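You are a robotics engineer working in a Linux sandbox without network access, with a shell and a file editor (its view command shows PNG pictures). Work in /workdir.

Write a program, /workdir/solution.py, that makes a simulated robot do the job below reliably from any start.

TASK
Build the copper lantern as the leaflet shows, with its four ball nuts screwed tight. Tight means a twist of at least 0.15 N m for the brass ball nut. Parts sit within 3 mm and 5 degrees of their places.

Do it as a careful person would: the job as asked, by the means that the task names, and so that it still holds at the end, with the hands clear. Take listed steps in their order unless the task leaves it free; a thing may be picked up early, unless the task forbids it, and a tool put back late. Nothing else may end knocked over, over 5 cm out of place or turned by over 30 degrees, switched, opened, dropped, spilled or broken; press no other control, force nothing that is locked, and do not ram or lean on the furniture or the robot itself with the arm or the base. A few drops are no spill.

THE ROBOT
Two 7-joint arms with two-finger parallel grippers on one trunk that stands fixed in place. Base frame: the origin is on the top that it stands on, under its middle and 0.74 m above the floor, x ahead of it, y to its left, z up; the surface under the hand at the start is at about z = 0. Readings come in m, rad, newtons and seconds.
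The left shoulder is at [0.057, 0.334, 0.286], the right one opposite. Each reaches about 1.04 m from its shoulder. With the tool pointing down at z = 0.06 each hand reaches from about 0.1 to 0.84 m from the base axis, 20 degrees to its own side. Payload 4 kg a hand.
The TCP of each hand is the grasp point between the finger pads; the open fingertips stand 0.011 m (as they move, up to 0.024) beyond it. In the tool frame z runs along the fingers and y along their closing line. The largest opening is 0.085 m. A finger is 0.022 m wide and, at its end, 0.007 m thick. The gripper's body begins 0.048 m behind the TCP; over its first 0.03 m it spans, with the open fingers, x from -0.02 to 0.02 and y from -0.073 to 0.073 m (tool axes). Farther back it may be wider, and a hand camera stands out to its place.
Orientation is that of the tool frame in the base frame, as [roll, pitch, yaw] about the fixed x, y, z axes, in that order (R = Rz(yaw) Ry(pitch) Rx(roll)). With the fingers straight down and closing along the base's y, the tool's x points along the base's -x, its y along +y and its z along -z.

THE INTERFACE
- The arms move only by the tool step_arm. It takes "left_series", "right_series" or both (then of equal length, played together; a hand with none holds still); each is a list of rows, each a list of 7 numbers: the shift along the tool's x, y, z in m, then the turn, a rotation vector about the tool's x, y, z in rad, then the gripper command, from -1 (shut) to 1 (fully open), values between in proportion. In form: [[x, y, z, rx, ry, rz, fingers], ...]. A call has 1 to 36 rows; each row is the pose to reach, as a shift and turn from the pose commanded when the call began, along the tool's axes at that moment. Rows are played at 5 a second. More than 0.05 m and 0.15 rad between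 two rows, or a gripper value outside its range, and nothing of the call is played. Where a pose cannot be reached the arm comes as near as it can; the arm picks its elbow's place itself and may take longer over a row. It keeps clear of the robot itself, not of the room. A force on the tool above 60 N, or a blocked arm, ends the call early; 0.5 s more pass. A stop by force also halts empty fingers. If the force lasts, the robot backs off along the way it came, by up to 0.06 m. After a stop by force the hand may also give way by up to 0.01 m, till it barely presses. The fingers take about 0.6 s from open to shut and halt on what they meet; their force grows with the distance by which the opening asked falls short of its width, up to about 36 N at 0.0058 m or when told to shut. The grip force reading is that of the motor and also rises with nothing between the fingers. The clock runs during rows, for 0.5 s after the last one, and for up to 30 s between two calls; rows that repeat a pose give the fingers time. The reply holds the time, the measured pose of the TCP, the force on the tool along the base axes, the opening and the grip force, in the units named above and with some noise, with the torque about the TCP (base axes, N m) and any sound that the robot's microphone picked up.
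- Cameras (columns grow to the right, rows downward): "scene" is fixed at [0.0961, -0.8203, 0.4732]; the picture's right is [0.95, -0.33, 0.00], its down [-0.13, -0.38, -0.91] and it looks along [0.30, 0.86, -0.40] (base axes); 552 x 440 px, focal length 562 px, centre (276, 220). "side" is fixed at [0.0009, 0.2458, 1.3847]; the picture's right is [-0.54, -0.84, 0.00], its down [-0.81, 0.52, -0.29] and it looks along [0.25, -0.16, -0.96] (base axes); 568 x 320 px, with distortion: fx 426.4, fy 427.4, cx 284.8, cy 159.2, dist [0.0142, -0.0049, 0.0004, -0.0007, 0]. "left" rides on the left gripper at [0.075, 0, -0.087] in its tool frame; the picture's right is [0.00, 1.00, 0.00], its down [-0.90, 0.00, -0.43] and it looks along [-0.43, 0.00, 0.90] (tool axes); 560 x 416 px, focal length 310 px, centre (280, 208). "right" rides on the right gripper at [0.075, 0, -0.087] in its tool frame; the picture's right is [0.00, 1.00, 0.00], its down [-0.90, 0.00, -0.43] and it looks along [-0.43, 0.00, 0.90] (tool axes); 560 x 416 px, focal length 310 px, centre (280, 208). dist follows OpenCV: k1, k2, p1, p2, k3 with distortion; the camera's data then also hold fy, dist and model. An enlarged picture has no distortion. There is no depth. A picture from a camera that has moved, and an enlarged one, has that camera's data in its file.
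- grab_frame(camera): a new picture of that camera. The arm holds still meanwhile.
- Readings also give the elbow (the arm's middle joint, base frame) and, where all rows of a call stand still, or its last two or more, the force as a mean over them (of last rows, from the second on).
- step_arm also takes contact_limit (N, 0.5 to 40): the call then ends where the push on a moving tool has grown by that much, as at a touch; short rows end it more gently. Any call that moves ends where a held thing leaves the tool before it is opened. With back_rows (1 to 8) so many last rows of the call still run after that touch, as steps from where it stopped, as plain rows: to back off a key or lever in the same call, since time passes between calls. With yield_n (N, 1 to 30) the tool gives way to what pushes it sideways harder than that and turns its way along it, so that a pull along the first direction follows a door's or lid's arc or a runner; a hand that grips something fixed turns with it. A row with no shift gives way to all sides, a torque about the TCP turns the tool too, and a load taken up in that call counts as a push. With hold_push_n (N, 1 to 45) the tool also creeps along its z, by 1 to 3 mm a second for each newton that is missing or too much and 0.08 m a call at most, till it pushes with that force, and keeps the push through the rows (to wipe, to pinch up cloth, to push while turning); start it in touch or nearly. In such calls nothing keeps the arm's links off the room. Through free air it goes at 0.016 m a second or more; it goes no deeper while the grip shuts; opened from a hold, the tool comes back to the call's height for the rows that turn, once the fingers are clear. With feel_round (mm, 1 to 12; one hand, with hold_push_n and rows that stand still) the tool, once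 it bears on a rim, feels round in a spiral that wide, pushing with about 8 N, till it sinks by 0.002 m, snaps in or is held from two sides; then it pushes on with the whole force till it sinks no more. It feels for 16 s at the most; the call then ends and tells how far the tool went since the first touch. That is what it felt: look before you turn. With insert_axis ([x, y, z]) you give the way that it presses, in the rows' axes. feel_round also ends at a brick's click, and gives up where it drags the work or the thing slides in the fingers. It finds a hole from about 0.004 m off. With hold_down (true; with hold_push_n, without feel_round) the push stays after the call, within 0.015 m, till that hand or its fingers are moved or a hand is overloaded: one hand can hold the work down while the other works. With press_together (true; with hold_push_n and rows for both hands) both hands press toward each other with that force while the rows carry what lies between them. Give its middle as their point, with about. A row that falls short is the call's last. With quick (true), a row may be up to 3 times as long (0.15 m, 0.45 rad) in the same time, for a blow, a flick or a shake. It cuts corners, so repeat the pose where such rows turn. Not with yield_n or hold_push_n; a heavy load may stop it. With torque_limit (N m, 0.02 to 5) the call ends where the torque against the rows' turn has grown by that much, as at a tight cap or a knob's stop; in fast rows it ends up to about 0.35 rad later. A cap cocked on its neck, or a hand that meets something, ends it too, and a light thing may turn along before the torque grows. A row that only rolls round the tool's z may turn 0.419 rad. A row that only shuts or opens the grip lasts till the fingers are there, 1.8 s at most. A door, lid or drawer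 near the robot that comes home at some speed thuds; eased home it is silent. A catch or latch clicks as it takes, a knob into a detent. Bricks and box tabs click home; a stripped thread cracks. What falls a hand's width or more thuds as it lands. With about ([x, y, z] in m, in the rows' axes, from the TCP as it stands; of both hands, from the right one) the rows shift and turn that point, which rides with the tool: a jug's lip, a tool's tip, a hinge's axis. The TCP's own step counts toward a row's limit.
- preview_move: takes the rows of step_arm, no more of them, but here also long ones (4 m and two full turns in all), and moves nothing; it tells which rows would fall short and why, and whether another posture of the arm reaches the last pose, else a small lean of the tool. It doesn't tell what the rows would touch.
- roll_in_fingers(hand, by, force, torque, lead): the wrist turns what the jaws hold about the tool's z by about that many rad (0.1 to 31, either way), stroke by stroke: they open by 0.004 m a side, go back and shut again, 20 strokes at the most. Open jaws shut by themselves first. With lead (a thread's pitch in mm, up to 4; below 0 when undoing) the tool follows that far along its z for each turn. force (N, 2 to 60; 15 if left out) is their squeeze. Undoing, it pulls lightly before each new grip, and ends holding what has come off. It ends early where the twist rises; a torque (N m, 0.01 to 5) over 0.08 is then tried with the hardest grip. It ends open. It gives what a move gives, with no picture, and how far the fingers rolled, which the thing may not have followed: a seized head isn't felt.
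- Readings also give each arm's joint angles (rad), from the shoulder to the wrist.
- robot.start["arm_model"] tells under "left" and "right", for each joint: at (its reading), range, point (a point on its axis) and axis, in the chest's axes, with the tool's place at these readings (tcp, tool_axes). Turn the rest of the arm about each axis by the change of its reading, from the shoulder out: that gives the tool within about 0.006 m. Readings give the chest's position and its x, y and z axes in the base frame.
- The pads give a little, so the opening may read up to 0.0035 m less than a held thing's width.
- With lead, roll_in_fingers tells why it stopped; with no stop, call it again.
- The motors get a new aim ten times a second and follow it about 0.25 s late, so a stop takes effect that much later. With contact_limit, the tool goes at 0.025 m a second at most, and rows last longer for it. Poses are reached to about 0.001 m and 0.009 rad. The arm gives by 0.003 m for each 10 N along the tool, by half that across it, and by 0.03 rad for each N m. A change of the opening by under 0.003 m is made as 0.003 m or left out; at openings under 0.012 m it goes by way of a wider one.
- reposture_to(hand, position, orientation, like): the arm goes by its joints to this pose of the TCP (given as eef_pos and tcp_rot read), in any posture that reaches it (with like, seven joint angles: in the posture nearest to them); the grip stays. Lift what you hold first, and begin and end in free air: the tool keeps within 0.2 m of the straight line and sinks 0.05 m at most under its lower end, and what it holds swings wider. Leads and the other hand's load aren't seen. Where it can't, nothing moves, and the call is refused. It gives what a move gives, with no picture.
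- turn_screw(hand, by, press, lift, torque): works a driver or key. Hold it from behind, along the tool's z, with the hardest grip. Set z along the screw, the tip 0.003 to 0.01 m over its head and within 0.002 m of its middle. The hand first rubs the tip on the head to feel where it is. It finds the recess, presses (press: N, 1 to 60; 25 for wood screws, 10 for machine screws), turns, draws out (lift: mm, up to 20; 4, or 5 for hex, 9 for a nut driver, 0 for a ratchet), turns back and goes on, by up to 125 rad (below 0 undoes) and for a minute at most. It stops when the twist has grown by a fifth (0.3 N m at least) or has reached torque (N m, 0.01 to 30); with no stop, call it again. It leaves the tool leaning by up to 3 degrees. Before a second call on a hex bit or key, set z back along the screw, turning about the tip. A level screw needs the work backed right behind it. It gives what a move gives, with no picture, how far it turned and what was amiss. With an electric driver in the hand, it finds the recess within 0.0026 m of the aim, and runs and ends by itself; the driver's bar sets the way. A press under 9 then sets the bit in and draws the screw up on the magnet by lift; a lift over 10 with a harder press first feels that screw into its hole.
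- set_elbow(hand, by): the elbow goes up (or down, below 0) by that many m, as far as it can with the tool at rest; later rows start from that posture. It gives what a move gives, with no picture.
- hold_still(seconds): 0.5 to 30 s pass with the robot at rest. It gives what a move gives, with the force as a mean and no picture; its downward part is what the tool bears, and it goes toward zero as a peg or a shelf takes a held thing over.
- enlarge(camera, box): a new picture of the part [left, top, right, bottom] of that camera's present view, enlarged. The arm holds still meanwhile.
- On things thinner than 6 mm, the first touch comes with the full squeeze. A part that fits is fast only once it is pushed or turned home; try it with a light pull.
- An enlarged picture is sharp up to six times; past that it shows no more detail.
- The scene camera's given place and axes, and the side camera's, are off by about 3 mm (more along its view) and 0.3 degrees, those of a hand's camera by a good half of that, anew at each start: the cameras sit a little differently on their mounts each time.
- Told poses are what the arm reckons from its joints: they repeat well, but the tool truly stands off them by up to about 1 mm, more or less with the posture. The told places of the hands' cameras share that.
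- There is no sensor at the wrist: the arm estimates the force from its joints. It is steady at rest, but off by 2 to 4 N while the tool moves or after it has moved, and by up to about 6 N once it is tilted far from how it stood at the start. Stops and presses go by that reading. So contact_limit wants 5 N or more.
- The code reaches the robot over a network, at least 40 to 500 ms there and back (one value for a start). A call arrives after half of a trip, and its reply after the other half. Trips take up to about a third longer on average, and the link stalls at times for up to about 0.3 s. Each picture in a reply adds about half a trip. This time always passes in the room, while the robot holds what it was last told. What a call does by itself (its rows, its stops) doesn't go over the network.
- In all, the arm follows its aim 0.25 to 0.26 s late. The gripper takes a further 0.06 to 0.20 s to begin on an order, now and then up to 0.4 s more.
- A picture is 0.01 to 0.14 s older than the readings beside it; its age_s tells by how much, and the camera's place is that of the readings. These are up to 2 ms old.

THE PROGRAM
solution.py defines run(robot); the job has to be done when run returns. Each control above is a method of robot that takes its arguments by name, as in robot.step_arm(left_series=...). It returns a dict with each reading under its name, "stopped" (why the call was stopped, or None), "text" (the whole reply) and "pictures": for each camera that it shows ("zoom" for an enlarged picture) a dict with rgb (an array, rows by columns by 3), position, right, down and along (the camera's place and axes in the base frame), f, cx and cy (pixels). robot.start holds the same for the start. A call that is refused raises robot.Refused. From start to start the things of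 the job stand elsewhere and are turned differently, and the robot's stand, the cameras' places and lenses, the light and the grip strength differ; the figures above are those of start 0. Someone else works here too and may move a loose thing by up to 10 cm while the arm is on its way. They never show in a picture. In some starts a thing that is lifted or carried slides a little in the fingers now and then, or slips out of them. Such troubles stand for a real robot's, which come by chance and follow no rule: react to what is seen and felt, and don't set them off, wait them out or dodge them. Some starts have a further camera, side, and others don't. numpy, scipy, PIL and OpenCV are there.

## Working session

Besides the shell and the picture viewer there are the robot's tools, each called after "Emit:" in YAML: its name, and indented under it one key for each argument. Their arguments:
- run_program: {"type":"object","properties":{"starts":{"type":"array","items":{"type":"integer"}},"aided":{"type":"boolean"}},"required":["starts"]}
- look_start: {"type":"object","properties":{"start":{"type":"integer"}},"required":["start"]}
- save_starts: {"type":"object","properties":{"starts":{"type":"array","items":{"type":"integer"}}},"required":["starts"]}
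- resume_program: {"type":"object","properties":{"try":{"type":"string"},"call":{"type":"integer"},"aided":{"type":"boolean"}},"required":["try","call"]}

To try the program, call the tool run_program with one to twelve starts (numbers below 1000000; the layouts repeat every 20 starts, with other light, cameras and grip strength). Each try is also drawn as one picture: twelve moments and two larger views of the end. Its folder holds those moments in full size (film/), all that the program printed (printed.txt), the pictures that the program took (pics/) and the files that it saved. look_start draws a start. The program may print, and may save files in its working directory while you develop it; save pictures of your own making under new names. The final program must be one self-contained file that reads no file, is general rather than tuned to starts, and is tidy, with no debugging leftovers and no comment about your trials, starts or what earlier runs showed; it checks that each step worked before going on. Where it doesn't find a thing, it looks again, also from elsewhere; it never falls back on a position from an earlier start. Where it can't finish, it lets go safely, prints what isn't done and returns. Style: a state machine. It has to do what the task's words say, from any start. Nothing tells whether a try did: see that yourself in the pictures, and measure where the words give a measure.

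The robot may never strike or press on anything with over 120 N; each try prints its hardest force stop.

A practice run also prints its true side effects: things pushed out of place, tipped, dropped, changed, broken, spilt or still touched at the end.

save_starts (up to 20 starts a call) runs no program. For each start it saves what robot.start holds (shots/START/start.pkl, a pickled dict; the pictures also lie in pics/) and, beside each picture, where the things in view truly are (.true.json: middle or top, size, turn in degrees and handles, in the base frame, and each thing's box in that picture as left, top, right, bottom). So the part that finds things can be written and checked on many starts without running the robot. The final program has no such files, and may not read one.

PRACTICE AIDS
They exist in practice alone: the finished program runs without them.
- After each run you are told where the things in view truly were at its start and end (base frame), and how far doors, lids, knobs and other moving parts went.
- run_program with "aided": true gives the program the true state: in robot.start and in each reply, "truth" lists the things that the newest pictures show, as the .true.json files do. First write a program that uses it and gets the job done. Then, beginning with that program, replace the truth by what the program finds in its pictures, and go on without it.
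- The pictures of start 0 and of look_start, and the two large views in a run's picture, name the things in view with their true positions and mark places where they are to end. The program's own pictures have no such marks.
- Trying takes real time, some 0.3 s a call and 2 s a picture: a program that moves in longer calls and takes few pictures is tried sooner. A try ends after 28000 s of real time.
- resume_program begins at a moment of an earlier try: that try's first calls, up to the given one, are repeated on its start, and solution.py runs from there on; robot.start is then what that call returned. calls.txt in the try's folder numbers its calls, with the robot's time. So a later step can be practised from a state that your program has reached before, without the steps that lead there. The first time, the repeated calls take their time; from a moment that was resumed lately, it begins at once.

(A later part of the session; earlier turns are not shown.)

Emit:
run_program:
  starts: [20,21,24,25,26,27,28,29,30,31,32,33]
  aided: true

```text
start 20: the program ran to its end; ended at 1113 s after 529 calls; force stops 0; side effects: none; picture: runs/018_start20/film.png
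truly, at the start (base frame, m): lantern base middle [0.329, 0.056, 0.073], turned 99.0 degrees; copper candle holder middle [0.145, -0.097, 0.018], turned -161.0 degrees; white tea light middle [0.454, -0.17, 0.01], turned -106.0 degrees; copper post middle [0.315, 0.357, 0.06], turned -74.0 degrees; amber pane middle [0.323, -0.072, 0.061], turned 5.0 degrees; copper post middle [0.329, 0.307, 0.06], turned -74.0 degrees; amber pane middle [0.327, -0.12, 0.061], turned 5.0 degrees; copper post middle [0.344, 0.257, 0.06], turned -74.0 degrees; amber pane middle [0.331, -0.167, 0.061], turned 5.0 degrees; copper post middle [0.359, 0.207, 0.06], turned -74.0 degrees; amber pane middle [0.335, -0.215, 0.061], turned 5.0 degrees; walnut top frame middle [0.483, 0.249, 0.017], turned -92.0 degrees; copper pyramid roof middle [0.362, -0.366, 0.037], turned -163.0 degrees; brass ball nut middle [0.173, 0.088, 0.012], turned 20.0 degrees; brass ball nut middle [0.369, 0.425, 0.012], turned -49.0 degrees; brass ball nut middle [0.152, 0.288, 0.012], turned -127.0 degrees
truly, at the end (base frame, m): lantern base middle [0.33, 0.056, 0.073], turned 99.0 degrees; copper candle holder middle [0.33, 0.057, 0.038], turned -167.0 degrees; white tea light middle [0.331, 0.057, 0.057], turned -112.0 degrees; copper post middle [0.287, -0.003, 0.076], turned -69.0 degrees; amber pane middle [0.322, 0.108, 0.069], turned 9.0 degrees; copper post middle [0.373, 0.116, 0.076], turned -66.0 degrees; amber pane middle [0.338, 0.005, 0.069], turned 9.0 degrees; copper post middle [0.271, 0.1, 0.076], turned -66.0 degrees; amber pane middle [0.381, 0.064, 0.069], turned -81.0 degrees; copper post middle [0.39, 0.013, 0.076], turned -66.0 degrees; amber pane middle [0.278, 0.049, 0.069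], turned -81.0 degrees; walnut top frame middle [0.33, 0.057, 0.131], turned -81.0 degrees; copper pyramid roof middle [0.331, 0.057, 0.166], turned -171.0 degrees; brass ball nut middle [0.373, 0.115, 0.154], turned -46.0 degrees; brass ball nut middle [0.286, -0.003, 0.154], turned -154.0 degrees; brass ball nut middle [0.389, 0.013, 0.154], turned -132.0 degrees
CHECK: the pane sits 2 mm off its place
INSERT: the pane stopped 5 mm too high
The lantern is built.

start 21: the program ran to its end; ended at 1082 s after 502 calls; force stops 0; side effects: none; picture: runs/018_start21/film.png
truly, at the start (base frame, m): lantern base middle [0.155, -0.127, 0.073], turned 122.0 degrees; copper candle holder middle [0.456, -0.067, 0.018], turned -139.0 degrees; white tea light middle [0.386, -0.597, 0.01], turned -180.0 degrees; copper post middle [0.35, 0.145, 0.06], turned -87.0 degrees; amber pane middle [0.271, -0.29, 0.061], turned 17.0 degrees; copper post middle [0.353, 0.093, 0.06], turned -87.0 degrees; amber pane middle [0.284, -0.336, 0.061], turned 17.0 degrees; copper post middle [0.356, 0.041, 0.06], turned -87.0 degrees; amber pane middle [0.298, -0.382, 0.061], turned 17.0 degrees; copper post middle [0.359, -0.011, 0.06], turned -87.0 degrees; amber pane middle [0.312, -0.428, 0.061], turned 17.0 degrees; walnut top frame middle [0.483, 0.074, 0.017], turned -104.0 degrees; copper pyramid roof middle [0.462, -0.422, 0.037], turned 152.0 degrees; brass ball nut middle [0.319, -0.189, 0.012], turned -15.0 degrees; brass ball nut middle [0.14, 0.189, 0.012], turned -176.0 degrees; brass ball nut middle [0.201, 0.216, 0.012], turned 40.0 degrees
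truly, at the end (base frame, m): lantern base middle [0.156, -0.127, 0.073], turned 122.0 degrees; copper candle holder middle [0.156, -0.127, 0.038], turned -136.0 degrees; white tea light middle [0.156, -0.127, 0.057], turned -147.0 degrees; copper post middle [0.227, -0.143, 0.076], turned -103.0 degrees; amber pane middle [0.112, -0.155, 0.069], turned 122.0 degrees; copper post middle [0.14, -0.199, 0.076], turned -72.0 degrees; amber pane middle [0.184, -0.171, 0.069], turned 32.0 degrees; copper post middle [0.172, -0.056, 0.076], turned -88.0 degrees; amber pane middle [0.199, -0.099, 0.069], turned -58.0 degrees; copper post middle [0.084, -0.111, 0.076], turned -97.0 degrees; amber pane middle [0.128, -0.083, 0.069], turned 32.0 degrees; walnut top frame middle [0.155, -0.127, 0.131], turned -148.0 degrees; copper pyramid roof middle [0.156, -0.126, 0.166], turned 122.0 degrees; brass ball nut middle [0.172, -0.056, 0.154], turned -70.0 degrees; brass ball nut middle [0.227, -0.144, 0.154], turned 128.0 degrees; brass ball nut middle [0.139, -0.199, 0.154], turned -14.0 degrees
INSERT: the pane stopped 11 mm too high
The lantern is built.

start 24: the program ran to its end; ended at 1062 s after 484 calls; force stops 0; side effects: none; picture: runs/018_start24/film.png
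truly, at the start (base frame, m): lantern base middle [0.345, 0.063, 0.073], turned -95.0 degrees; copper candle holder middle [0.142, -0.056, 0.018], turned -83.0 degrees; white tea light middle [0.473, 0.078, 0.01], turned -158.0 degrees; copper post middle [0.312, 0.397, 0.06], turned -100.0 degrees; amber pane middle [0.379, -0.082, 0.061], turned 0.0 degrees; copper post middle [0.303, 0.345, 0.06], turned -100.0 degrees; amber pane middle [0.379, -0.13, 0.061], turned 0.0 degrees; copper post middle [0.294, 0.294, 0.06], turned -100.0 degrees; amber pane middle [0.379, -0.178, 0.061], turned 0.0 degrees; copper post middle [0.285, 0.243, 0.06], turned -100.0 degrees; amber pane middle [0.379, -0.226, 0.061], turned 0.0 degrees; walnut top frame middle [0.459, 0.243, 0.017], turned -104.0 degrees; copper pyramid roof middle [0.437, -0.352, 0.037], turned -4.0 degrees; brass ball nut middle [0.195, 0.085, 0.012], turned -13.0 degrees; brass ball nut middle [0.436, 0.379, 0.012], turned -58.0 degrees; brass ball nut middle [0.248, -0.113, 0.012], turned 167.0 degrees
truly, at the end (base frame, m): lantern base middle [0.346, 0.063, 0.073], turned -94.0 degrees; copper candle holder middle [0.347, 0.063, 0.038], turned -88.0 degrees; white tea light middle [0.347, 0.063, 0.057], turned -147.0 degrees; copper post middle [0.402, 0.11, 0.076], turned -94.0 degrees; amber pane middle [0.35, 0.115, 0.069], turned -4.0 degrees; copper post middle [0.299, 0.118, 0.076], turned -94.0 degrees; amber pane middle [0.343, 0.011, 0.069], turned -4.0 degrees; copper post middle [0.394, 0.007, 0.076], turned -94.0 degrees; amber pane middle [0.398, 0.059, 0.069], turned 86.0 degrees; copper post middle [0.291, 0.015, 0.076], turned -94.0 degrees; amber pane middle [0.294, 0.066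, 0.069], turned 86.0 degrees; walnut top frame middle [0.346, 0.063, 0.131], turned -94.0 degrees; copper pyramid roof middle [0.347, 0.064, 0.166], turned -4.0 degrees; brass ball nut middle [0.29, 0.015, 0.154], turned -75.0 degrees; brass ball nut middle [0.298, 0.119, 0.154], turned -149.0 degrees; brass ball nut middle [0.402, 0.111, 0.154], turned 75.0 degrees
CHECK: the pane sits 2 mm off its place
CHECK: the pane sits 2 mm off its place
The lantern is built.

start 25: the program ran to its end; ended at 987 s after 471 calls; force stops 0; side effects: none; picture: runs/018_start25/film.png
truly, at the start (base frame, m): lantern base middle [0.201, -0.075, 0.073], turned -107.0 degrees; copper candle holder middle [0.369, -0.08, 0.018], turned 73.0 degrees; white tea light middle [0.505, -0.457, 0.01], turned -78.0 degrees; copper post middle [0.367, 0.253, 0.06], turned -102.0 degrees; amber pane middle [0.35, -0.22, 0.061], turned -5.0 degrees; copper post middle [0.357, 0.202, 0.06], turned -102.0 degrees; amber pane middle [0.346, -0.268, 0.061], turned -5.0 degrees; copper post middle [0.346, 0.152, 0.06], turned -102.0 degrees; amber pane middle [0.342, -0.315, 0.061], turned -5.0 degrees; copper post middle [0.335, 0.101, 0.06], turned -102.0 degrees; amber pane middle [0.337, -0.363, 0.061], turned -5.0 degrees; walnut top frame middle [0.483, 0.12, 0.017], turned -92.0 degrees; copper pyramid roof middle [0.481, -0.247, 0.037], turned 170.0 degrees; brass ball nut middle [0.126, 0.192, 0.012], turned 50.0 degrees; brass ball nut middle [0.46, -0.069, 0.012], turned -117.0 degrees; brass ball nut middle [0.522, -0.014, 0.012], turned -84.0 degrees
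truly, at the end (base frame, m): lantern base middle [0.201, -0.075, 0.073], turned -106.0 degrees; copper candle holder middle [0.201, -0.074, 0.038], turned 71.0 degrees; white tea light middle [0.201, -0.074, 0.057], turned -79.0 degrees; copper post middle [0.237, -0.139, 0.076], turned -107.0 degrees; amber pane middle [0.215, -0.025, 0.069], turned -16.0 degrees; copper post middle [0.166, -0.01, 0.076], turned -107.0 degrees; amber pane middle [0.187, -0.125, 0.069], turned -16.0 degrees; copper post middle [0.265, -0.039, 0.076], turned -106.0 degrees; amber pane middle [0.151, -0.06, 0.069], turned 74.0 degrees; copper post middle [0.137, -0.11, 0.076], turned -106.0 degrees; amber pane middle [0.251, -0.089, 0.069], turned 74.0 degrees; walnut top frame middle [0.202, -0.075, 0.131], turned -106.0 degrees; copper pyramid roof middle [0.202, -0.075, 0.166], turned 163.0 degrees; brass ball nut middle [0.236, -0.139, 0.154], turned -7.0 degrees; brass ball nut middle [0.166, -0.01, 0.154], turned -176.0 degrees; brass ball nut middle [0.136, -0.11, 0.154], turned 124.0 degrees
The lantern is built.

start 26: the program ran to its end; ended at 949 s after 461 calls; force stops 0; side effects: none; picture: runs/018_start26/film.png
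truly, at the start (base frame, m): lantern base middle [0.28, -0.084, 0.073], turned -89.0 degrees; copper candle holder middle [0.154, -0.244, 0.018], turned -122.0 degrees; white tea light middle [0.293, -0.529, 0.01], turned -88.0 degrees; copper post middle [0.21, 0.208, 0.06], turned -83.0 degrees; amber pane middle [0.289, -0.208, 0.061], turned 1.0 degrees; copper post middle [0.216, 0.156, 0.06], turned -83.0 degrees; amber pane middle [0.29, -0.256, 0.061], turned 1.0 degrees; copper post middle [0.223, 0.105, 0.06], turned -83.0 degrees; amber pane middle [0.29, -0.304, 0.061], turned 1.0 degrees; copper post middle [0.229, 0.053, 0.06], turned -83.0 degrees; amber pane middle [0.291, -0.351, 0.061], turned 1.0 degrees; walnut top frame middle [0.402, 0.126, 0.017], turned -92.0 degrees; copper pyramid roof middle [0.43, -0.208, 0.037], turned -116.0 degrees; brass ball nut middle [0.422, -0.055, 0.012], turned 145.0 degrees; brass ball nut middle [0.288, 0.276, 0.012], turned -98.0 degrees; brass ball nut middle [0.124, -0.125, 0.012], turned 114.0 degrees
truly, at the end (base frame, m): lantern base middle [0.28, -0.084, 0.073], turned -88.0 degrees; copper candle holder middle [0.28, -0.084, 0.038], turned -150.0 degrees; copper post middle [0.334, -0.134, 0.076], turned -88.0 degrees; amber pane middle [0.282, -0.136, 0.069], turned 2.0 degrees; copper post middle [0.23, -0.138, 0.076], turned -89.0 degrees; amber pane middle [0.278, -0.032, 0.069], turned 2.0 degrees; copper post middle [0.227, -0.034, 0.076], turned -89.0 degrees; amber pane middle [0.332, -0.082, 0.069], turned -88.0 degrees; copper post middle [0.33, -0.03, 0.076], turned -88.0 degrees; amber pane middle [0.228, -0.086, 0.069], turned -88.0 degrees; walnut top frame middle [0.281,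 -0.084, 0.131], turned -88.0 degrees; copper pyramid roof middle [0.281, -0.084, 0.166], turned -88.0 degrees; brass ball nut middle [0.33, -0.031, 0.154], turned 92.0 degrees; brass ball nut middle [0.23, -0.138, 0.154], turned -150.0 degrees; brass ball nut middle [0.334, -0.134, 0.154], turned 57.0 degrees; brass ball nut middle [0.226, -0.034, 0.154], turned 133.0 degrees
The lantern is built.

start 27: the program ran to its end; ended at 1051 s after 504 calls; force stops 0; side effects: none; picture: runs/018_start27/film.png
truly, at the start (base frame, m): lantern base middle [0.234, 0.025, 0.073], turned 153.0 degrees; copper candle holder middle [0.456, -0.021, 0.018], turned -113.0 degrees; white tea light middle [0.218, -0.126, 0.01], turned -138.0 degrees; copper post middle [0.316, 0.316, 0.06], turned -93.0 degrees; amber pane middle [0.351, -0.129, 0.061], turned -11.0 degrees; copper post middle [0.313, 0.264, 0.06], turned -93.0 degrees; amber pane middle [0.342, -0.176, 0.061], turned -11.0 degrees; copper post middle [0.31, 0.212, 0.06], turned -93.0 degrees; amber pane middle [0.333, -0.223, 0.061], turned -11.0 degrees; copper post middle [0.307, 0.16, 0.06], turned -93.0 degrees; amber pane middle [0.324, -0.27, 0.061], turned -11.0 degrees; walnut top frame middle [0.435, 0.178, 0.017], turned -79.0 degrees; copper pyramid roof middle [0.525, -0.342, 0.037], turned 64.0 degrees; brass ball nut middle [0.426, 0.304, 0.012], turned -79.0 degrees; brass ball nut middle [0.076, 0.069, 0.012], turned -118.0 degrees; brass ball nut middle [0.241, 0.169, 0.022], turned 63.0 degrees
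truly, at the end (base frame, m): lantern base middle [0.234, 0.025, 0.073], turned 153.0 degrees; copper candle holder middle [0.233, 0.025, 0.038], turned -110.0 degrees; white tea light middle [0.233, 0.025, 0.057], turned -134.0 degrees; copper post middle [0.211, 0.095, 0.076], turned -87.0 degrees; amber pane middle [0.21, -0.021, 0.069], turned -27.0 degrees; copper post middle [0.164, 0.003, 0.076], turned -86.0 degrees; amber pane middle [0.257, 0.072, 0.069], turned -27.0 degrees; copper post middle [0.256, -0.044, 0.076], turned -87.0 degrees; amber pane middle [0.187, 0.049, 0.069], turned 63.0 degrees; copper post middle [0.304, 0.048, 0.076], turned -87.0 degrees; amber pane middle [0.28, 0.002, 0.069], turned 63.0 degrees; walnut top frame middle [0.233, 0.025, 0.131], turned -117.0 degrees; copper pyramid roof middle [0.233, 0.025, 0.166], turned 63.0 degrees; brass ball nut middle [0.211, 0.095, 0.154], turned 170.0 degrees; brass ball nut middle [0.256, -0.045, 0.154], turned 172.0 degrees; brass ball nut middle [0.164, 0.002, 0.154], turned -23.0 degrees
The lantern is built.

start 28: the program ran to its end; ended at 1170 s after 509 calls; force stops 0; side effects: none; picture: runs/018_start28/film.png
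truly, at the start (base frame, m): lantern base middle [0.3, -0.071, 0.073], turned -68.0 degrees; copper candle holder middle [0.47, -0.136, 0.018], turned 72.0 degrees; white tea light middle [0.359, -0.462, 0.01], turned 171.0 degrees; copper post middle [0.291, 0.304, 0.06], turned -88.0 degrees; amber pane middle [0.329, -0.222, 0.061], turned 2.0 degrees; copper post middle [0.293, 0.252, 0.06], turned -88.0 degrees; amber pane middle [0.331, -0.269, 0.061], turned 2.0 degrees; copper post middle [0.294, 0.2, 0.06], turned -88.0 degrees; amber pane middle [0.333, -0.317, 0.061], turned 2.0 degrees; copper post middle [0.296, 0.149, 0.06], turned -88.0 degrees; amber pane middle [0.335, -0.365, 0.061], turned 2.0 degrees; walnut top frame middle [0.471, 0.216, 0.017], turned -73.0 degrees; copper pyramid roof middle [0.492, -0.297, 0.037], turned 119.0 degrees; brass ball nut middle [0.257, 0.372, 0.012], turned -160.0 degrees; brass ball nut middle [0.291, 0.076, 0.012], turned 155.0 degrees; brass ball nut middle [0.223, 0.267, 0.022], turned 62.0 degrees
truly, at the end (base frame, m): lantern base middle [0.3, -0.071, 0.073], turned -68.0 degrees; copper candle holder middle [0.3, -0.071, 0.038], turned 80.0 degrees; white tea light middle [0.3, -0.072, 0.057], turned 178.0 degrees; copper post middle [0.272, -0.138, 0.076], turned -83.0 degrees; amber pane middle [0.252, -0.091, 0.069], turned -68.0 degrees; copper post middle [0.232, -0.043, 0.076], turned -82.0 degrees; amber pane middle [0.348, -0.052, 0.069], turned -68.0 degrees; copper post middle [0.368, -0.1, 0.076], turned -83.0 degrees; amber pane middle [0.32, -0.119, 0.069], turned 23.0 degrees; copper post middle [0.328, -0.003, 0.076], turned -83.0 degrees; amber pane middle [0.28, -0.023, 0.069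], turned 22.0 degrees; walnut top frame middle [0.3, -0.071, 0.131], turned -68.0 degrees; copper pyramid roof middle [0.3, -0.071, 0.166], turned 112.0 degrees; brass ball nut middle [0.232, -0.043, 0.154], turned 30.0 degrees; brass ball nut middle [0.368, -0.1, 0.154], turned 59.0 degrees; brass ball nut middle [0.328, -0.003, 0.154], turned 12.0 degrees
CHECK: the pane sits 3 mm off its place
The lantern is built.

start 29: the program ran to its end; ended at 1013 s after 464 calls; force stops 0; side effects: none; picture: runs/018_start29/film.png
truly, at the start (base frame, m): lantern base middle [0.354, -0.042, 0.073], turned -89.0 degrees; copper candle holder middle [0.497, 0.015, 0.018], turned 28.0 degrees; white tea light middle [0.473, -0.329, 0.01], turned -145.0 degrees; copper post middle [0.352, 0.273, 0.06], turned -90.0 degrees; amber pane middle [0.339, -0.173, 0.061], turned 9.0 degrees; copper post middle [0.352, 0.221, 0.06], turned -90.0 degrees; amber pane middle [0.347, -0.22, 0.061], turned 9.0 degrees; copper post middle [0.352, 0.169, 0.06], turned -90.0 degrees; amber pane middle [0.355, -0.267, 0.061], turned 9.0 degrees; copper post middle [0.352, 0.117, 0.06], turned -90.0 degrees; amber pane middle [0.362, -0.314, 0.061], turned 9.0 degrees; walnut top frame middle [0.467, 0.193, 0.017], turned -84.0 degrees; copper pyramid roof middle [0.567, -0.344, 0.037], turned -111.0 degrees; brass ball nut middle [0.21, 0.079, 0.012], turned 65.0 degrees; brass ball nut middle [0.106, 0.172, 0.012], turned 20.0 degrees; brass ball nut middle [0.211, -0.026, 0.012], turned 30.0 degrees
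truly, at the end (base frame, m): lantern base middle [0.355, -0.041, 0.073], turned -89.0 degrees; copper candle holder middle [0.355, -0.041, 0.038], turned 15.0 degrees; white tea light middle [0.356, -0.041, 0.057], turned -158.0 degrees; copper post middle [0.302, 0.009, 0.076], turned -89.0 degrees; amber pane middle [0.356, -0.093, 0.069], turned 1.0 degrees; copper post middle [0.406, 0.012, 0.076], turned -89.0 degrees; amber pane middle [0.303, -0.042, 0.069], turned 91.0 degrees; copper post middle [0.304, -0.094, 0.076], turned -88.0 degrees; amber pane middle [0.407, -0.04, 0.069], turned 91.0 degrees; copper post middle [0.408, -0.092, 0.076], turned -88.0 degrees; amber pane middle [0.354, 0.011, 0.069], turned 1.0 degrees; walnut top frame middle [0.355, -0.041, 0.131], turned 1.0 degrees; copper pyramid roof middle [0.355, -0.042, 0.166], turned -89.0 degrees; brass ball nut middle [0.406, 0.012, 0.154], turned 8.0 degrees; brass ball nut middle [0.408, -0.092, 0.154], turned -39.0 degrees; brass ball nut middle [0.302, 0.009, 0.154], turned 49.0 degrees
The lantern is built.

start 30: the program ran to its end; ended at 1276 s after 498 calls; force stops 0; side effects: none; picture: runs/018_start30/film.png
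truly, at the start (base frame, m): lantern base middle [0.275, -0.012, 0.073], turned 167.0 degrees; copper candle holder middle [0.511, -0.265, 0.018], turned 1.0 degrees; white tea light middle [0.405, -0.107, 0.01], turned -109.0 degrees; copper post middle [0.307, 0.27, 0.06], turned -91.0 degrees; amber pane middle [0.194, -0.179, 0.061], turned 29.0 degrees; copper post middle [0.306, 0.218, 0.06], turned -91.0 degrees; amber pane middle [0.218, -0.22, 0.061], turned 29.0 degrees; copper post middle [0.306, 0.166, 0.06], turned -91.0 degrees; amber pane middle [0.241, -0.262, 0.061], turned 29.0 degrees; copper post middle [0.305, 0.114, 0.06], turned -91.0 degrees; amber pane middle [0.265, -0.304, 0.061], turned 29.0 degrees; walnut top frame middle [0.421, 0.225, 0.017], turned -87.0 degrees; copper pyramid roof middle [0.43, 0.009, 0.037], turned -150.0 degrees; brass ball nut middle [0.397, 0.347, 0.012], turned -91.0 degrees; brass ball nut middle [0.087, 0.227, 0.012], turned 56.0 degrees; brass ball nut middle [0.116, 0.146, 0.012], turned -62.0 degrees
truly, at the end (base frame, m): lantern base middle [0.275, -0.012, 0.073], turned 167.0 degrees; copper candle holder middle [0.275, -0.011, 0.038], turned 3.0 degrees; white tea light middle [0.276, -0.011, 0.057], turned -107.0 degrees; copper post middle [0.213, -0.05, 0.076], turned -89.0 degrees; amber pane middle [0.286, 0.039, 0.069], turned -13.0 degrees; copper post middle [0.337, 0.027, 0.076], turned -89.0 degrees; amber pane middle [0.264, -0.062, 0.069], turned -13.0 degrees; copper post middle [0.236, 0.051, 0.076], turned -87.0 degrees; amber pane middle [0.326, -0.023, 0.069], turned 77.0 degrees; copper post middle [0.314, -0.073, 0.076], turned -90.0 degrees; amber pane middle [0.224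, 0.0, 0.069], turned 77.0 degrees; walnut top frame middle [0.275, -0.011, 0.131], turned -104.0 degrees; copper pyramid roof middle [0.275, -0.011, 0.166], turned 167.0 degrees; brass ball nut middle [0.236, 0.051, 0.154], turned 152.0 degrees; brass ball nut middle [0.337, 0.027, 0.154], turned 46.0 degrees; brass ball nut middle [0.213, -0.051, 0.154], turned -119.0 degrees
The lantern is built.

start 31: the program ran to its end; ended at 1139 s after 525 calls; force stops 0; side effects: none; picture: runs/018_start31/film.png
truly, at the start (base frame, m): lantern base middle [0.197, 0.046, 0.073], turned 128.0 degrees; copper candle holder middle [0.274, -0.139, 0.018], turned -112.0 degrees; white tea light middle [0.318, -0.247, 0.01], turned 103.0 degrees; copper post middle [0.351, 0.398, 0.06], turned -94.0 degrees; amber pane middle [0.469, -0.01, 0.061], turned -3.0 degrees; copper post middle [0.347, 0.346, 0.06], turned -94.0 degrees; amber pane middle [0.467, -0.058, 0.061], turned -3.0 degrees; copper post middle [0.343, 0.294, 0.06], turned -94.0 degrees; amber pane middle [0.464, -0.106, 0.061], turned -3.0 degrees; copper post middle [0.339, 0.242, 0.06], turned -94.0 degrees; amber pane middle [0.462, -0.153, 0.061], turned -3.0 degrees; walnut top frame middle [0.471, 0.267, 0.017], turned -93.0 degrees; copper pyramid roof middle [0.448, -0.347, 0.037], turned -102.0 degrees; brass ball nut middle [0.589, 0.338, 0.012], turned 17.0 degrees; brass ball nut middle [0.19, 0.461, 0.012], turned -153.0 degrees; brass ball nut middle [0.38, 0.125, 0.012], turned -5.0 degrees
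truly, at the end (base frame, m): lantern base middle [0.198, 0.046, 0.073], turned 128.0 degrees; copper candle holder middle [0.198, 0.046, 0.038], turned -120.0 degrees; white tea light middle [0.198, 0.046, 0.057], turned 88.0 degrees; copper post middle [0.208, 0.119, 0.076], turned -97.0 degrees; amber pane middle [0.166, 0.088, 0.069], turned 37.0 degrees; copper post middle [0.271, 0.036, 0.076], turned -98.0 degrees; amber pane middle [0.229, 0.005, 0.069], turned 37.0 degrees; copper post middle [0.188, -0.026, 0.076], turned -97.0 degrees; amber pane middle [0.239, 0.078, 0.069], turned -52.0 degrees; copper post middle [0.125, 0.056, 0.076], turned -98.0 degrees; amber pane middle [0.157, 0.015, 0.069], turned -53.0 degrees; walnut top frame middle [0.198, 0.047, 0.131], turned -53.0 degrees; copper pyramid roof middle [0.198, 0.046, 0.166], turned -143.0 degrees; brass ball nut middle [0.271, 0.037, 0.154], turned 177.0 degrees; brass ball nut middle [0.207, 0.119, 0.154], turned 83.0 degrees; brass ball nut middle [0.188, -0.027, 0.154], turned -67.0 degrees
GRASP: the tea light is not where it was
The lantern is built.

start 32: the program ran to its end; ended at 2047 s after 889 calls; force stops 0; side effects: none; picture: runs/018_start32/film.png
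truly, at the start (base frame, m): lantern base middle [0.382, -0.125, 0.073], turned -39.0 degrees; copper candle holder middle [0.276, -0.534, 0.018], turned -95.0 degrees; white tea light middle [0.154, -0.225, 0.01], turned 69.0 degrees; copper post middle [0.352, 0.173, 0.06], turned -90.0 degrees; amber pane middle [0.333, -0.272, 0.061], turned 4.0 degrees; copper post middle [0.352, 0.121, 0.06], turned -90.0 degrees; amber pane middle [0.336, -0.319, 0.061], turned 4.0 degrees; copper post middle [0.352, 0.069, 0.06], turned -90.0 degrees; amber pane middle [0.339, -0.367, 0.061], turned 4.0 degrees; copper post middle [0.352, 0.017, 0.06], turned -90.0 degrees; amber pane middle [0.342, -0.415, 0.061], turned 4.0 degrees; walnut top frame middle [0.469, 0.062, 0.017], turned -82.0 degrees; copper pyramid roof middle [0.482, -0.336, 0.037], turned -82.0 degrees; brass ball nut middle [0.19, 0.066, 0.012], turned -121.0 degrees; brass ball nut middle [0.232, -0.227, 0.012], turned 158.0 degrees; brass ball nut middle [0.172, -0.125, 0.012], turned 150.0 degrees
truly, at the end (base frame, m): lantern base middle [0.383, -0.125, 0.073], turned -39.0 degrees; copper candle holder middle [0.383, -0.126, 0.038], turned -90.0 degrees; white tea light middle [0.383, -0.125, 0.057], turned 75.0 degrees; copper post middle [0.456, -0.118, 0.076], turned -84.0 degrees; amber pane middle [0.416, -0.085, 0.069], turned -39.0 degrees; copper post middle [0.31, -0.133, 0.076], turned -84.0 degrees; amber pane middle [0.35, -0.166, 0.069], turned -39.0 degrees; copper post middle [0.376, -0.053, 0.076], turned -83.0 degrees; amber pane middle [0.343, -0.092, 0.069], turned 51.0 degrees; copper post middle [0.39, -0.198, 0.076], turned -85.0 degrees; amber pane middle [0.423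, -0.159, 0.069], turned 51.0 degrees; walnut top frame middle [0.382, -0.126, 0.131], turned -39.0 degrees; copper pyramid roof middle [0.482, -0.336, 0.037], turned -82.0 degrees; brass ball nut middle [0.309, -0.132, 0.154], turned -175.0 degrees; brass ball nut middle [0.458, 0.037, 0.013], turned 9.0 degrees; brass ball nut middle [0.375, -0.052, 0.154], turned 23.0 degrees
CHECK: the ball nut does not show where it was put
CHOOSE: no ball nut was found
CHOOSE: no ball nut was found
CHOOSE: no ball nut was found
CHOOSE: no ball nut was found
CHOOSE: no ball nut was found
CHOOSE: no ball nut was found
CHOOSE: no ball nut was found
CHOOSE: no ball nut was found
CHOOSE: no ball nut was found
CHOOSE: no ball nut was found
CHOOSE: no ball nut was found
CHOOSE: no ball nut was found
CHOOSE: no ball nut was found
CHOOSE: no ball nut was found
CHOOSE: no ball nut was found
CHOOSE: no ball nut was found
CHOOSE: no ball nut was found
CHOOSE: no ball nut was found
CHOOSE: no ball nut was found
CHOOSE: no ball nut was found
CHOOSE: no ball nut was found
Not done: 1 x ball nut, 1 x roof

start 33: the program ran to its end; ended at 1438 s after 556 calls; force stops 0; side effects: none; picture: runs/018_start33/film.png
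truly, at the start (base frame, m): lantern base middle [0.354, 0.052, 0.073], turned -178.0 degrees; copper candle holder middle [0.124, -0.182, 0.018], turned 101.0 degrees; white tea light middle [0.294, -0.391, 0.01], turned 128.0 degrees; copper post middle [0.305, 0.326, 0.06], turned -93.0 degrees; amber pane middle [0.383, -0.09, 0.061], turned -21.0 degrees; copper post middle [0.302, 0.274, 0.06], turned -93.0 degrees; amber pane middle [0.366, -0.135, 0.061], turned -21.0 degrees; copper post middle [0.299, 0.222, 0.06], turned -93.0 degrees; amber pane middle [0.349, -0.18, 0.061], turned -21.0 degrees; copper post middle [0.296, 0.17, 0.06], turned -93.0 degrees; amber pane middle [0.332, -0.225, 0.061], turned -21.0 degrees; walnut top frame middle [0.447, 0.213, 0.017], turned -88.0 degrees; copper pyramid roof middle [0.559, -0.322, 0.037], turned 29.0 degrees; brass ball nut middle [0.426, 0.42, 0.012], turned -138.0 degrees; brass ball nut middle [0.122, 0.266, 0.012], turned 129.0 degrees; brass ball nut middle [0.089, -0.043, 0.012], turned -70.0 degrees
truly, at the end (base frame, m): lantern base middle [0.355, 0.053, 0.073], turned -178.0 degrees; copper candle holder middle [0.355, 0.053, 0.038], turned 103.0 degrees; white tea light middle [0.355, 0.053, 0.057], turned 130.0 degrees; copper post middle [0.305, 0.0, 0.076], turned -89.0 degrees; amber pane middle [0.354, 0.105, 0.069], turned 1.0 degrees; copper post middle [0.302, 0.104, 0.076], turned -88.0 degrees; amber pane middle [0.303, 0.052, 0.069], turned -88.0 degrees; copper post middle [0.405, 0.107, 0.076], turned -88.0 degrees; amber pane middle [0.406, 0.055, 0.069], turned -89.0 degrees; copper post middle [0.408, 0.003, 0.076], turned -88.0 degrees; amber pane middle [0.356,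 0.001, 0.069], turned 2.0 degrees; walnut top frame middle [0.355, 0.054, 0.131], turned -88.0 degrees; copper pyramid roof middle [0.355, 0.053, 0.166], turned 1.0 degrees; brass ball nut middle [0.408, 0.003, 0.154], turned 123.0 degrees; brass ball nut middle [0.301, 0.104, 0.154], turned -149.0 degrees; brass ball nut middle [0.304, 0.0, 0.154], turned 40.0 degrees
The lantern is built.
```

```bash
cd /workdir; ls; ls w; wc -l src/*; ls runs | tail -40; cat w/mk.sh
```

```text
pics
runs
shots
solution.py
src
start0
w
a.png
b.png
cal_012_start0.pkl
cal_012_start1.pkl
cal_012_start2.pkl
cal_012_start3.pkl
cal_012_start4.pkl
cal_012_start5.pkl
cal_012_start6.pkl
cal_012_start7.pkl
col.py
dev.py
ev.py
eyeR.npy
f_machine_old.py
harness.py
lg.py
lib0.py
m2.py
measure.py
mk.sh
mont.py
o1.txt
o2.txt
pic.py
po.py
rp.py
sheet.py
sheet0.png
sheet1.png
sheet2.png
sheet3.png
sheet4.png
st.py
sub.py
survey_prog.py
t1.py
t2.py
t_aim.py
t_b1.py
t_base.py
t_bundle.py
t_chk.py
t_const.py
t_const2.py
t_det.py
t_det2.py
t_det3.py
t_hold.py
t_lan.py
t_lean.py
t_nut.py
t_ov.py
t_plan.py
t_post.py
t_re.py
t_seat.py
t_slide.py
t_stock.py
world_0.pkl
world_1.pkl
world_10.pkl
world_11.pkl
world_12.pkl
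world_13.pkl
world_14.pkl
world_15.pkl
world_16.pkl
world_17.pkl
world_18.pkl
world_19.pkl
world_2.pkl
world_3.pkl
world_4.pkl
world_5.pkl
world_6.pkl
world_7.pkl
world_8.pkl
world_9.pkl
x_fast.py
x_survey.py
x_torque.py
   92 src/a_geometry.py
  213 src/b_models.py
  321 src/c_vision.py
  222 src/d_arm.py
  364 src/e_world.py
  439 src/f_machine.py
 1651 total
013_start10
013_start11
013_start12
013_start13
013_start14
013_start15
013_start16
013_start17
013_start18
013_start19
013_start8
013_start9
014_start0
015_start0
016_start8
016_start9
017_start10
017_start11
017_start12
017_start13
017_start14
017_start15
017_start16
017_start17
017_start18
017_start19
017_start22
017_start23
018_start20
018_start21
018_start24
018_start25
018_start26
018_start27
018_start28
018_start29
018_start30
018_start31
018_start32
018_start33
#!/bin/bash
# mk.sh [final | run call [extra.py]]
cd /workdir
if [ "$1" = final ]; then cat src/[a-z]_*.py | grep -v '^ *_log(' > solution.py
else cat src/[a-z]_*.py w/harness.py > solution.py
  [ -n "$2" ] && echo "_RESUME=('$1',$2)" >> solution.py
  [ -n "$3" ] && cat $3 >> solution.py
fi
python3 -m py_compile solution.py && rm -rf __pycache__
```

```bash
cd /workdir; cat src/a_geometry.py src/b_models.py
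```

```text
"""Builds the copper lantern with two arms, guided by the hand cameras."""
import contextlib
import enum
import functools
import itertools

import cv2
import numpy as np
from scipy import ndimage
from scipy.optimize import least_squares
from scipy.spatial import ConvexHull
from scipy.spatial.transform import Rotation

MM = 0.001
UP = np.array([0.0, 0.0, 1.0])
QUARTERS = [k * np.pi / 2 for k in range(4)]


class Trouble(Exception):
    """A step did not work out; the state machine decides how to go on."""


# ---------------------------------------------------------------- poses (4 x 4)

def pose(position=(0, 0, 0), turn=(0, 0, 0)):
    T = np.eye(4)
    T[:3, :3] = Rotation.from_rotvec(np.array(turn, float)).as_matrix()
    T[:3, 3] = position
    return T


def upright(x=0.0, y=0.0, z=0.0, yaw=0.0):
    return pose((x, y, z), (0, 0, yaw))


def inv(T):
    out = np.eye(4)
    out[:3, :3] = T[:3, :3].T
    out[:3, 3] = -T[:3, :3].T @ T[:3, 3]
    return out


def apply(T, points):
    return np.asarray(points, float) @ T[:3, :3].T + T[:3, 3]


def shifted(T, by):
    out = T.copy()
    out[:3, 3] += by
    return out


def raised(T, by):
    return shifted(T, UP * by)


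def turn_of(T):
    return Rotation.from_matrix(T[:3, :3]).as_rotvec()


def yaw_of(T):
    return np.arctan2(T[1, 0] - T[0, 1], T[0, 0] + T[1, 1])


def level(T):
    return upright(*T[:3, 3], yaw_of(T))


def grounded(T):
    return upright(*T[:2, 3], 0, yaw_of(T))


def tilt_of(T):
    return np.arccos(np.clip(T[2, 2], -1, 1))


def wrap(angle, period=2 * np.pi):
    return (angle + period / 2) % period - period / 2


def norm(v):
    return np.linalg.norm(v, axis=-1)


def unit(v):
    return v / np.maximum(norm(v), 1e-12)[..., None]


def apart(A, B):
    """Level distance between two poses."""
    return norm(A[:2, 3] - B[:2, 3])


# ---------------------------------------------------------------- models (drawn in mm)

class Solid:
    """A convex body, for clearances and for what hides what."""

    def __init__(self, corners):
        self.corners = np.array(corners, float) * MM
        hull = ConvexHull(self.corners)
        planes = np.unique(hull.equations.round(6), axis=0)
        self.normals, self.offsets = planes[:, :3], planes[:, 3]
        self.triangles = self.corners[hull.simplices]

    def gap(self, points):
        """Distance of points from the body (never too large), below 0 inside."""
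        return (points @ self.normals.T + self.offsets).max(axis=-1)

    def hides(self, eye, points, grown):
        """Which points the body, grown by a margin, hides from the eye."""
        start = self.normals @ eye + self.offsets - grown
        slope = (points - eye) @ self.normals.T
        cross = -start / np.where(np.abs(slope) < 1e-9, 1e-9, slope)
        enter = np.where(slope < -1e-9, cross, 0).max(axis=1)
        leave = np.where(slope < -1e-9, 1, cross).min(axis=1)
        return enter < np.minimum(leave, 1)

    def skin(self, spacing):
        points = []
        for a, b, c in self.triangles:
            n = int(max(norm(b - a), norm(c - a), norm(c - b)) / spacing) + 1
            i, j = np.triu_indices(n + 1)
            points.append(a + np.outer(i / n, b - a) + np.outer((j - i) / n, c - a))
        points = np.vstack(points)
        return points[np.unique((points / spacing).round(), axis=0, return_index=True)[1]]


def block(half_x, half_y, low, high, at=(0, 0)):
    return Solid([(at[0] + x, at[1] + y, z)
                  for x in (-half_x, half_x) for y in (-half_y, half_y) for z in (low, high)])


def drum(radius, low, high, at=(0, 0), top_at=None):
    angles = np.arange(16) * np.pi / 8
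    return Solid([(x + radius * np.cos(a), y + radius * np.sin(a), z)
                  for a in angles for z, (x, y) in ((low, at), (high, top_at or at))])


# An edge is a row per sample: point, tangent and, for the outline of a round body, its radius.

def line(a, b, count, radius=0.0):
    a, b = np.array(a, float), np.array(b, float)
    points = a + np.outer((np.arange(count) + 0.5) / count, b - a)
    return np.c_[points * MM, np.tile(unit(b - a), (count, 1)), np.full(count, radius * MM)]


def ring(radius, z, count, at=(0, 0)):
    a = (np.arange(count) + 0.5) * 2 * np.pi / count
    points = np.c_[at[0] + radius * np.cos(a), at[1] + radius * np.sin(a), np.full(count, z)]
    return np.c_[points * MM, -np.sin(a), np.cos(a), np.zeros((count, 2))]


def rectangle(half_x, half_y, z, counts, at=(0, 0)):
    x, y = at
    return np.vstack(
        [line((x - half_x, y + s * half_y, z), (x + half_x, y + s * half_y, z), counts[0]) for s in (-1, 1)]
        + [line((x + s * half_x, y - half_y, z), (x + s * half_x, y + half_y, z), counts[1]) for s in (-1, 1)])


def tube(radius, low, high, count, at=(0, 0)):
    return np.vstack([line((*at, low), (*at, high), count, s * radius) for s in (-1, 1)])


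def dome(radius, z, count):
    edge = ring(0, z, count)
    edge[:, 6] = radius * MM
    return edge


def placed(edge, T):
    return np.c_[apply(T, edge[:, :3]), edge[:, 3:6] @ T[:3, :3].T, edge[:, 6]]


def round_spots(radius, z, count=4):
    return ring(radius, z, count)[:, :3]


class Shape:
    """Outline, bodies and colour of one kind of thing. Its origin is the middle of its foot.

    `bold` edges show from afar and `fine` ones only from near by. `period` is the turn about z
    after which it looks the same (0 if round). `spots` are points that show its `colour`.
    """

    def __init__(self, name, bold, fine, solids, period=0.0, colour=None, spots=None, stored_at=0):
        self.name, self.solids, self.period = name, solids, period
        self.bold, self.edges = np.vstack(bold), np.vstack(bold + fine)
        self.colour, self.spots = colour, spots
        self.stored_at = stored_at * MM
        self.corners = np.vstack([s.corners for s in solids])
        self.radius = norm(self.corners[:, :2]).max()
        self.height = self.corners[:, 2].max()
        self.middle = UP * self.height / 2


RODS = [(52, 52), (-52, 52), (-52, -52), (52, -52)]
ROD_TIPS = [edge for at in RODS for edge in (ring(2, 145, 12, at), tube(3, 135.5, 143, 5, at))]

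BASE = Shape(
    "lantern base",
    [rectangle(68, 68, 25, (10, 10)), ring(19.5, 25, 12)]
    + [rectangle(43.1, 3.5, 25, (6, 1), (0, s)) for s in (-52, 52)]
    + [rectangle(3.5, 43.1, 25, (1, 6), (s, 0)) for s in (-52, 52)],
    [rectangle(68, 68, 25, (16, 16)), rectangle(68, 68, 0, (8, 8)), ring(19.5, 25, 28)]
    + [rectangle(43.1, 3.5, 25, (8, 2), (0, s)) for s in (-52, 52)]
    + [rectangle(3.5, 43.1, 25, (2, 8), (s, 0)) for s in (-52, 52)]
    + [tube(2.8, 32, 132, 12, at) for at in RODS] + ROD_TIPS,
    [block(68, 68, 0, 25)] + [drum(3, 25, 145, at) for at in RODS],
    np.pi / 2, "walnut", np.vstack([round_spots(26, 25), round_spots(42, 25, 6)]))

HOLDER = Shape(
    "candle holder",
    [ring(23.5, 36, 32)],
    [ring(23.5, 36, 28), ring(21.1, 36, 48), ring(23.5, 26, 40), ring(17.9, 6.8, 40), ring(17.9, 0.6, 40)],
    [drum(23.5, 26, 36), drum(17.9, 0, 7), drum(6, 7, 26)],
    0, "copper", round_spots(15, 33, 6))

TEA_LIGHT = Shape(
    "tea light",
    [ring(19.1, 18.4, 32)], [ring(19.1, 18.4, 48), ring(19, 0, 40), tube(19, 3, 16, 4)], [drum(19, 0, 18.5)],
    0, "white", round_spots(12, 19, 6))

POST = Shape(
    "post",
    [ring(7.45, 100, 12), ring(4.3, 100, 8), tube(7.45, 10, 90, 6)],
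    [ring(7.45, 100, 32), ring(4.3, 100, 20), tube(7.45, 8, 92, 18), ring(7.45, 93.3, 24),
     ring(7.45, 7, 32), ring(7.45, 0, 40)],
    [drum(7.4, 0, 100)],
    0, "metal", np.array([(0, 0, z * MM) for z in (30, 50, 70, 85)]), stored_at=10)

PANE = Shape(
    "pane",
    [rectangle(41.45, 2.2, 110, (10, 1))]
    + [line((x, y, 20), (x, y, 106), 3) for x in (-41.8, 41.8) for y in (-2.4, 2.4)],
    [rectangle(41.45, 2.2, 110, (12, 0))]
    + [line((s * x, -1.2, z), (s * x, 1.2, z), 12) for s in (-1, 1) for x, z in ((41.45, 110), (41.8, 0.4))]
    + [line((x, -1.4, 105), (x, 1.4, 105), 4) for x in (-41.8, 41.8)]
    + [line((x, y, 3), (x, y, 104), 12) for x in (-41.8, 41.8) for y in (-2.4, 2.4)],
    [block(41.8, 2.4, 0, 110)],
    np.pi, "metal", np.array([(0, 0, z * MM) for z in (40, 60, 80, 100)]), stored_at=6)

FRAME = Shape(
    "top frame",
    [rectangle(65.9, 65.9, 10, (10, 10)), rectangle(37, 37, 10, (6, 6))] + [ring(4.9, 10, 4, at) for at in RODS],
    [rectangle(65.9, 65.9, 10, (22, 22)), rectangle(37, 37, 10, (14, 14)), rectangle(66, 66, 0, (10, 10))]
    + [ring(4.9, 10, 12, at) for at in RODS],
    [block(66, 15, 0, 10, (0, s)) for s in (-51, 51)] + [block(15, 66, 0, 10, (s, 0)) for s in (-51, 51)],
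    np.pi / 2, "walnut", round_spots(58, 10, 8), stored_at=12)

NUT = Shape(
    "ball nut",
    [ring(12.9, 14, 24)], [ring(12.9, 14, 56), ring(12.9, 3.7, 48), dome(9, 14.4, 32), ring(9.1, 14, 24)],
    [drum(12.7, 3.7, 14), drum(7, 0, 20)],
    0, "brass", np.vstack([round_spots(5, 20, 3), round_spots(9.5, 14, 5)]), stored_at=10)

VENTS = [placed(ring(3.05, 0, 6), upright(yaw=a) @ pose((21.95 * MM, y * MM, 29.8 * MM), (0, 0.905, 0)))
         for a in QUARTERS for y in (-8, 0, 8)]

ROOF = Shape(
    "roof",
    [rectangle(39.15, 39.15, 8, (8, 8)), ring(6, 73, 6)]
    + [line((x, y, 8), (x / 5, y / 5, 48), 3) for x in (-39, 39) for y in (-39, 39)],
    [rectangle(39.15, 39.15, 8, (18, 18)), ring(6, 73, 24), ring(9, 70, 20), ring(9, 58, 20), tube(9, 59, 68, 4)]
    + VENTS,
    [Solid([(x, y, z) for x in (-39, 39) for y in (-39, 39) for z in (4, 8)] + [(0, 0, 57.5)]),
     drum(9, 58, 70), drum(6, 70, 73)],
    np.pi / 2, "copper", round_spots(30, 18, 8))

POST_RACK = Shape("post rack", [rectangle(52, 104.5, 10, (10, 18))], [],
                  [block(52, 104.5, 0, 10)] + [drum(3, 10, 40, (-32, y)) for y in (-78, -26, 26, 78)], 2 * np.pi)
PANE_RACK = Shape("pane rack", [rectangle(55, 100, 19, (10, 18))], [], [block(55, 100, 0, 19)], np.pi)
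FRAME_REST = Shape("frame rest", [rectangle(8, 36, 12, (1, 14))], [],
                   [block(8, 60, 0, 12)] + [block(60, 8, 0, 12, (0, y)) for y in (-51, 51)], np.pi)

# The robot's own stand: two arm pedestals with their shoulders, and the camera mast.
STAND = ([drum(49, 0, 220, (60, y)) for y in (-330, 330)] + [drum(62, 220, 340, (60, y)) for y in (-330, 330)]
         + [drum(59, 0, 85), block(98, 34, 83, 108, (-17, 0)), drum(23, 100, 800, (2, 0), (-180, 0))])


def fingertip_reach(opening):
    """How far the fingertips stand beyond the TCP; the fingers swing forward as they shut."""
    return np.sqrt(0.057 ** 2 - (opening / 2 - 0.006) ** 2) - 0.033


def finger_solids(opening):
    half, tip = opening / 2 / MM, fingertip_reach(opening) / MM
    elbow = 63 + 10 * half / 42.5
    pad = [(half, tip), (half + 7.5, tip), (half + 14, tip - 7), (half + 14, tip - 38), (half, tip - 38)]
    link = [(half, tip - 37), (half + 20, tip - 35), (half + 31, tip - 44), (elbow, -62), (elbow, -86), (4, -86)]
    return [Solid([(x, side * y, z) for x in (-width, width) for y, z in outline])
            for side in (-1, 1) for width, outline in ((11, pad), (20, link))]


HAND_BODY = [block(20, 42, -100, -48), drum(39, -180, -96), block(12, 16, -121, -79, (-43, 0)),
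             block(18, 14, -119, -79, (83, 0)), block(17, 7, -128, -97, (52, 0)),
             block(25, 47, -168, -135, (59, 0)), drum(47, -360, -180)]


@functools.cache
def hand_skin(opening_mm):
    """Points all over the hand and wrist, in the tool frame."""
    return np.vstack([s.skin(0.005) for s in finger_solids(opening_mm * MM)]
                     + [s.skin(0.009) for s in HAND_BODY[:-1]] + [HAND_BODY[-1].skin(0.02)])
```

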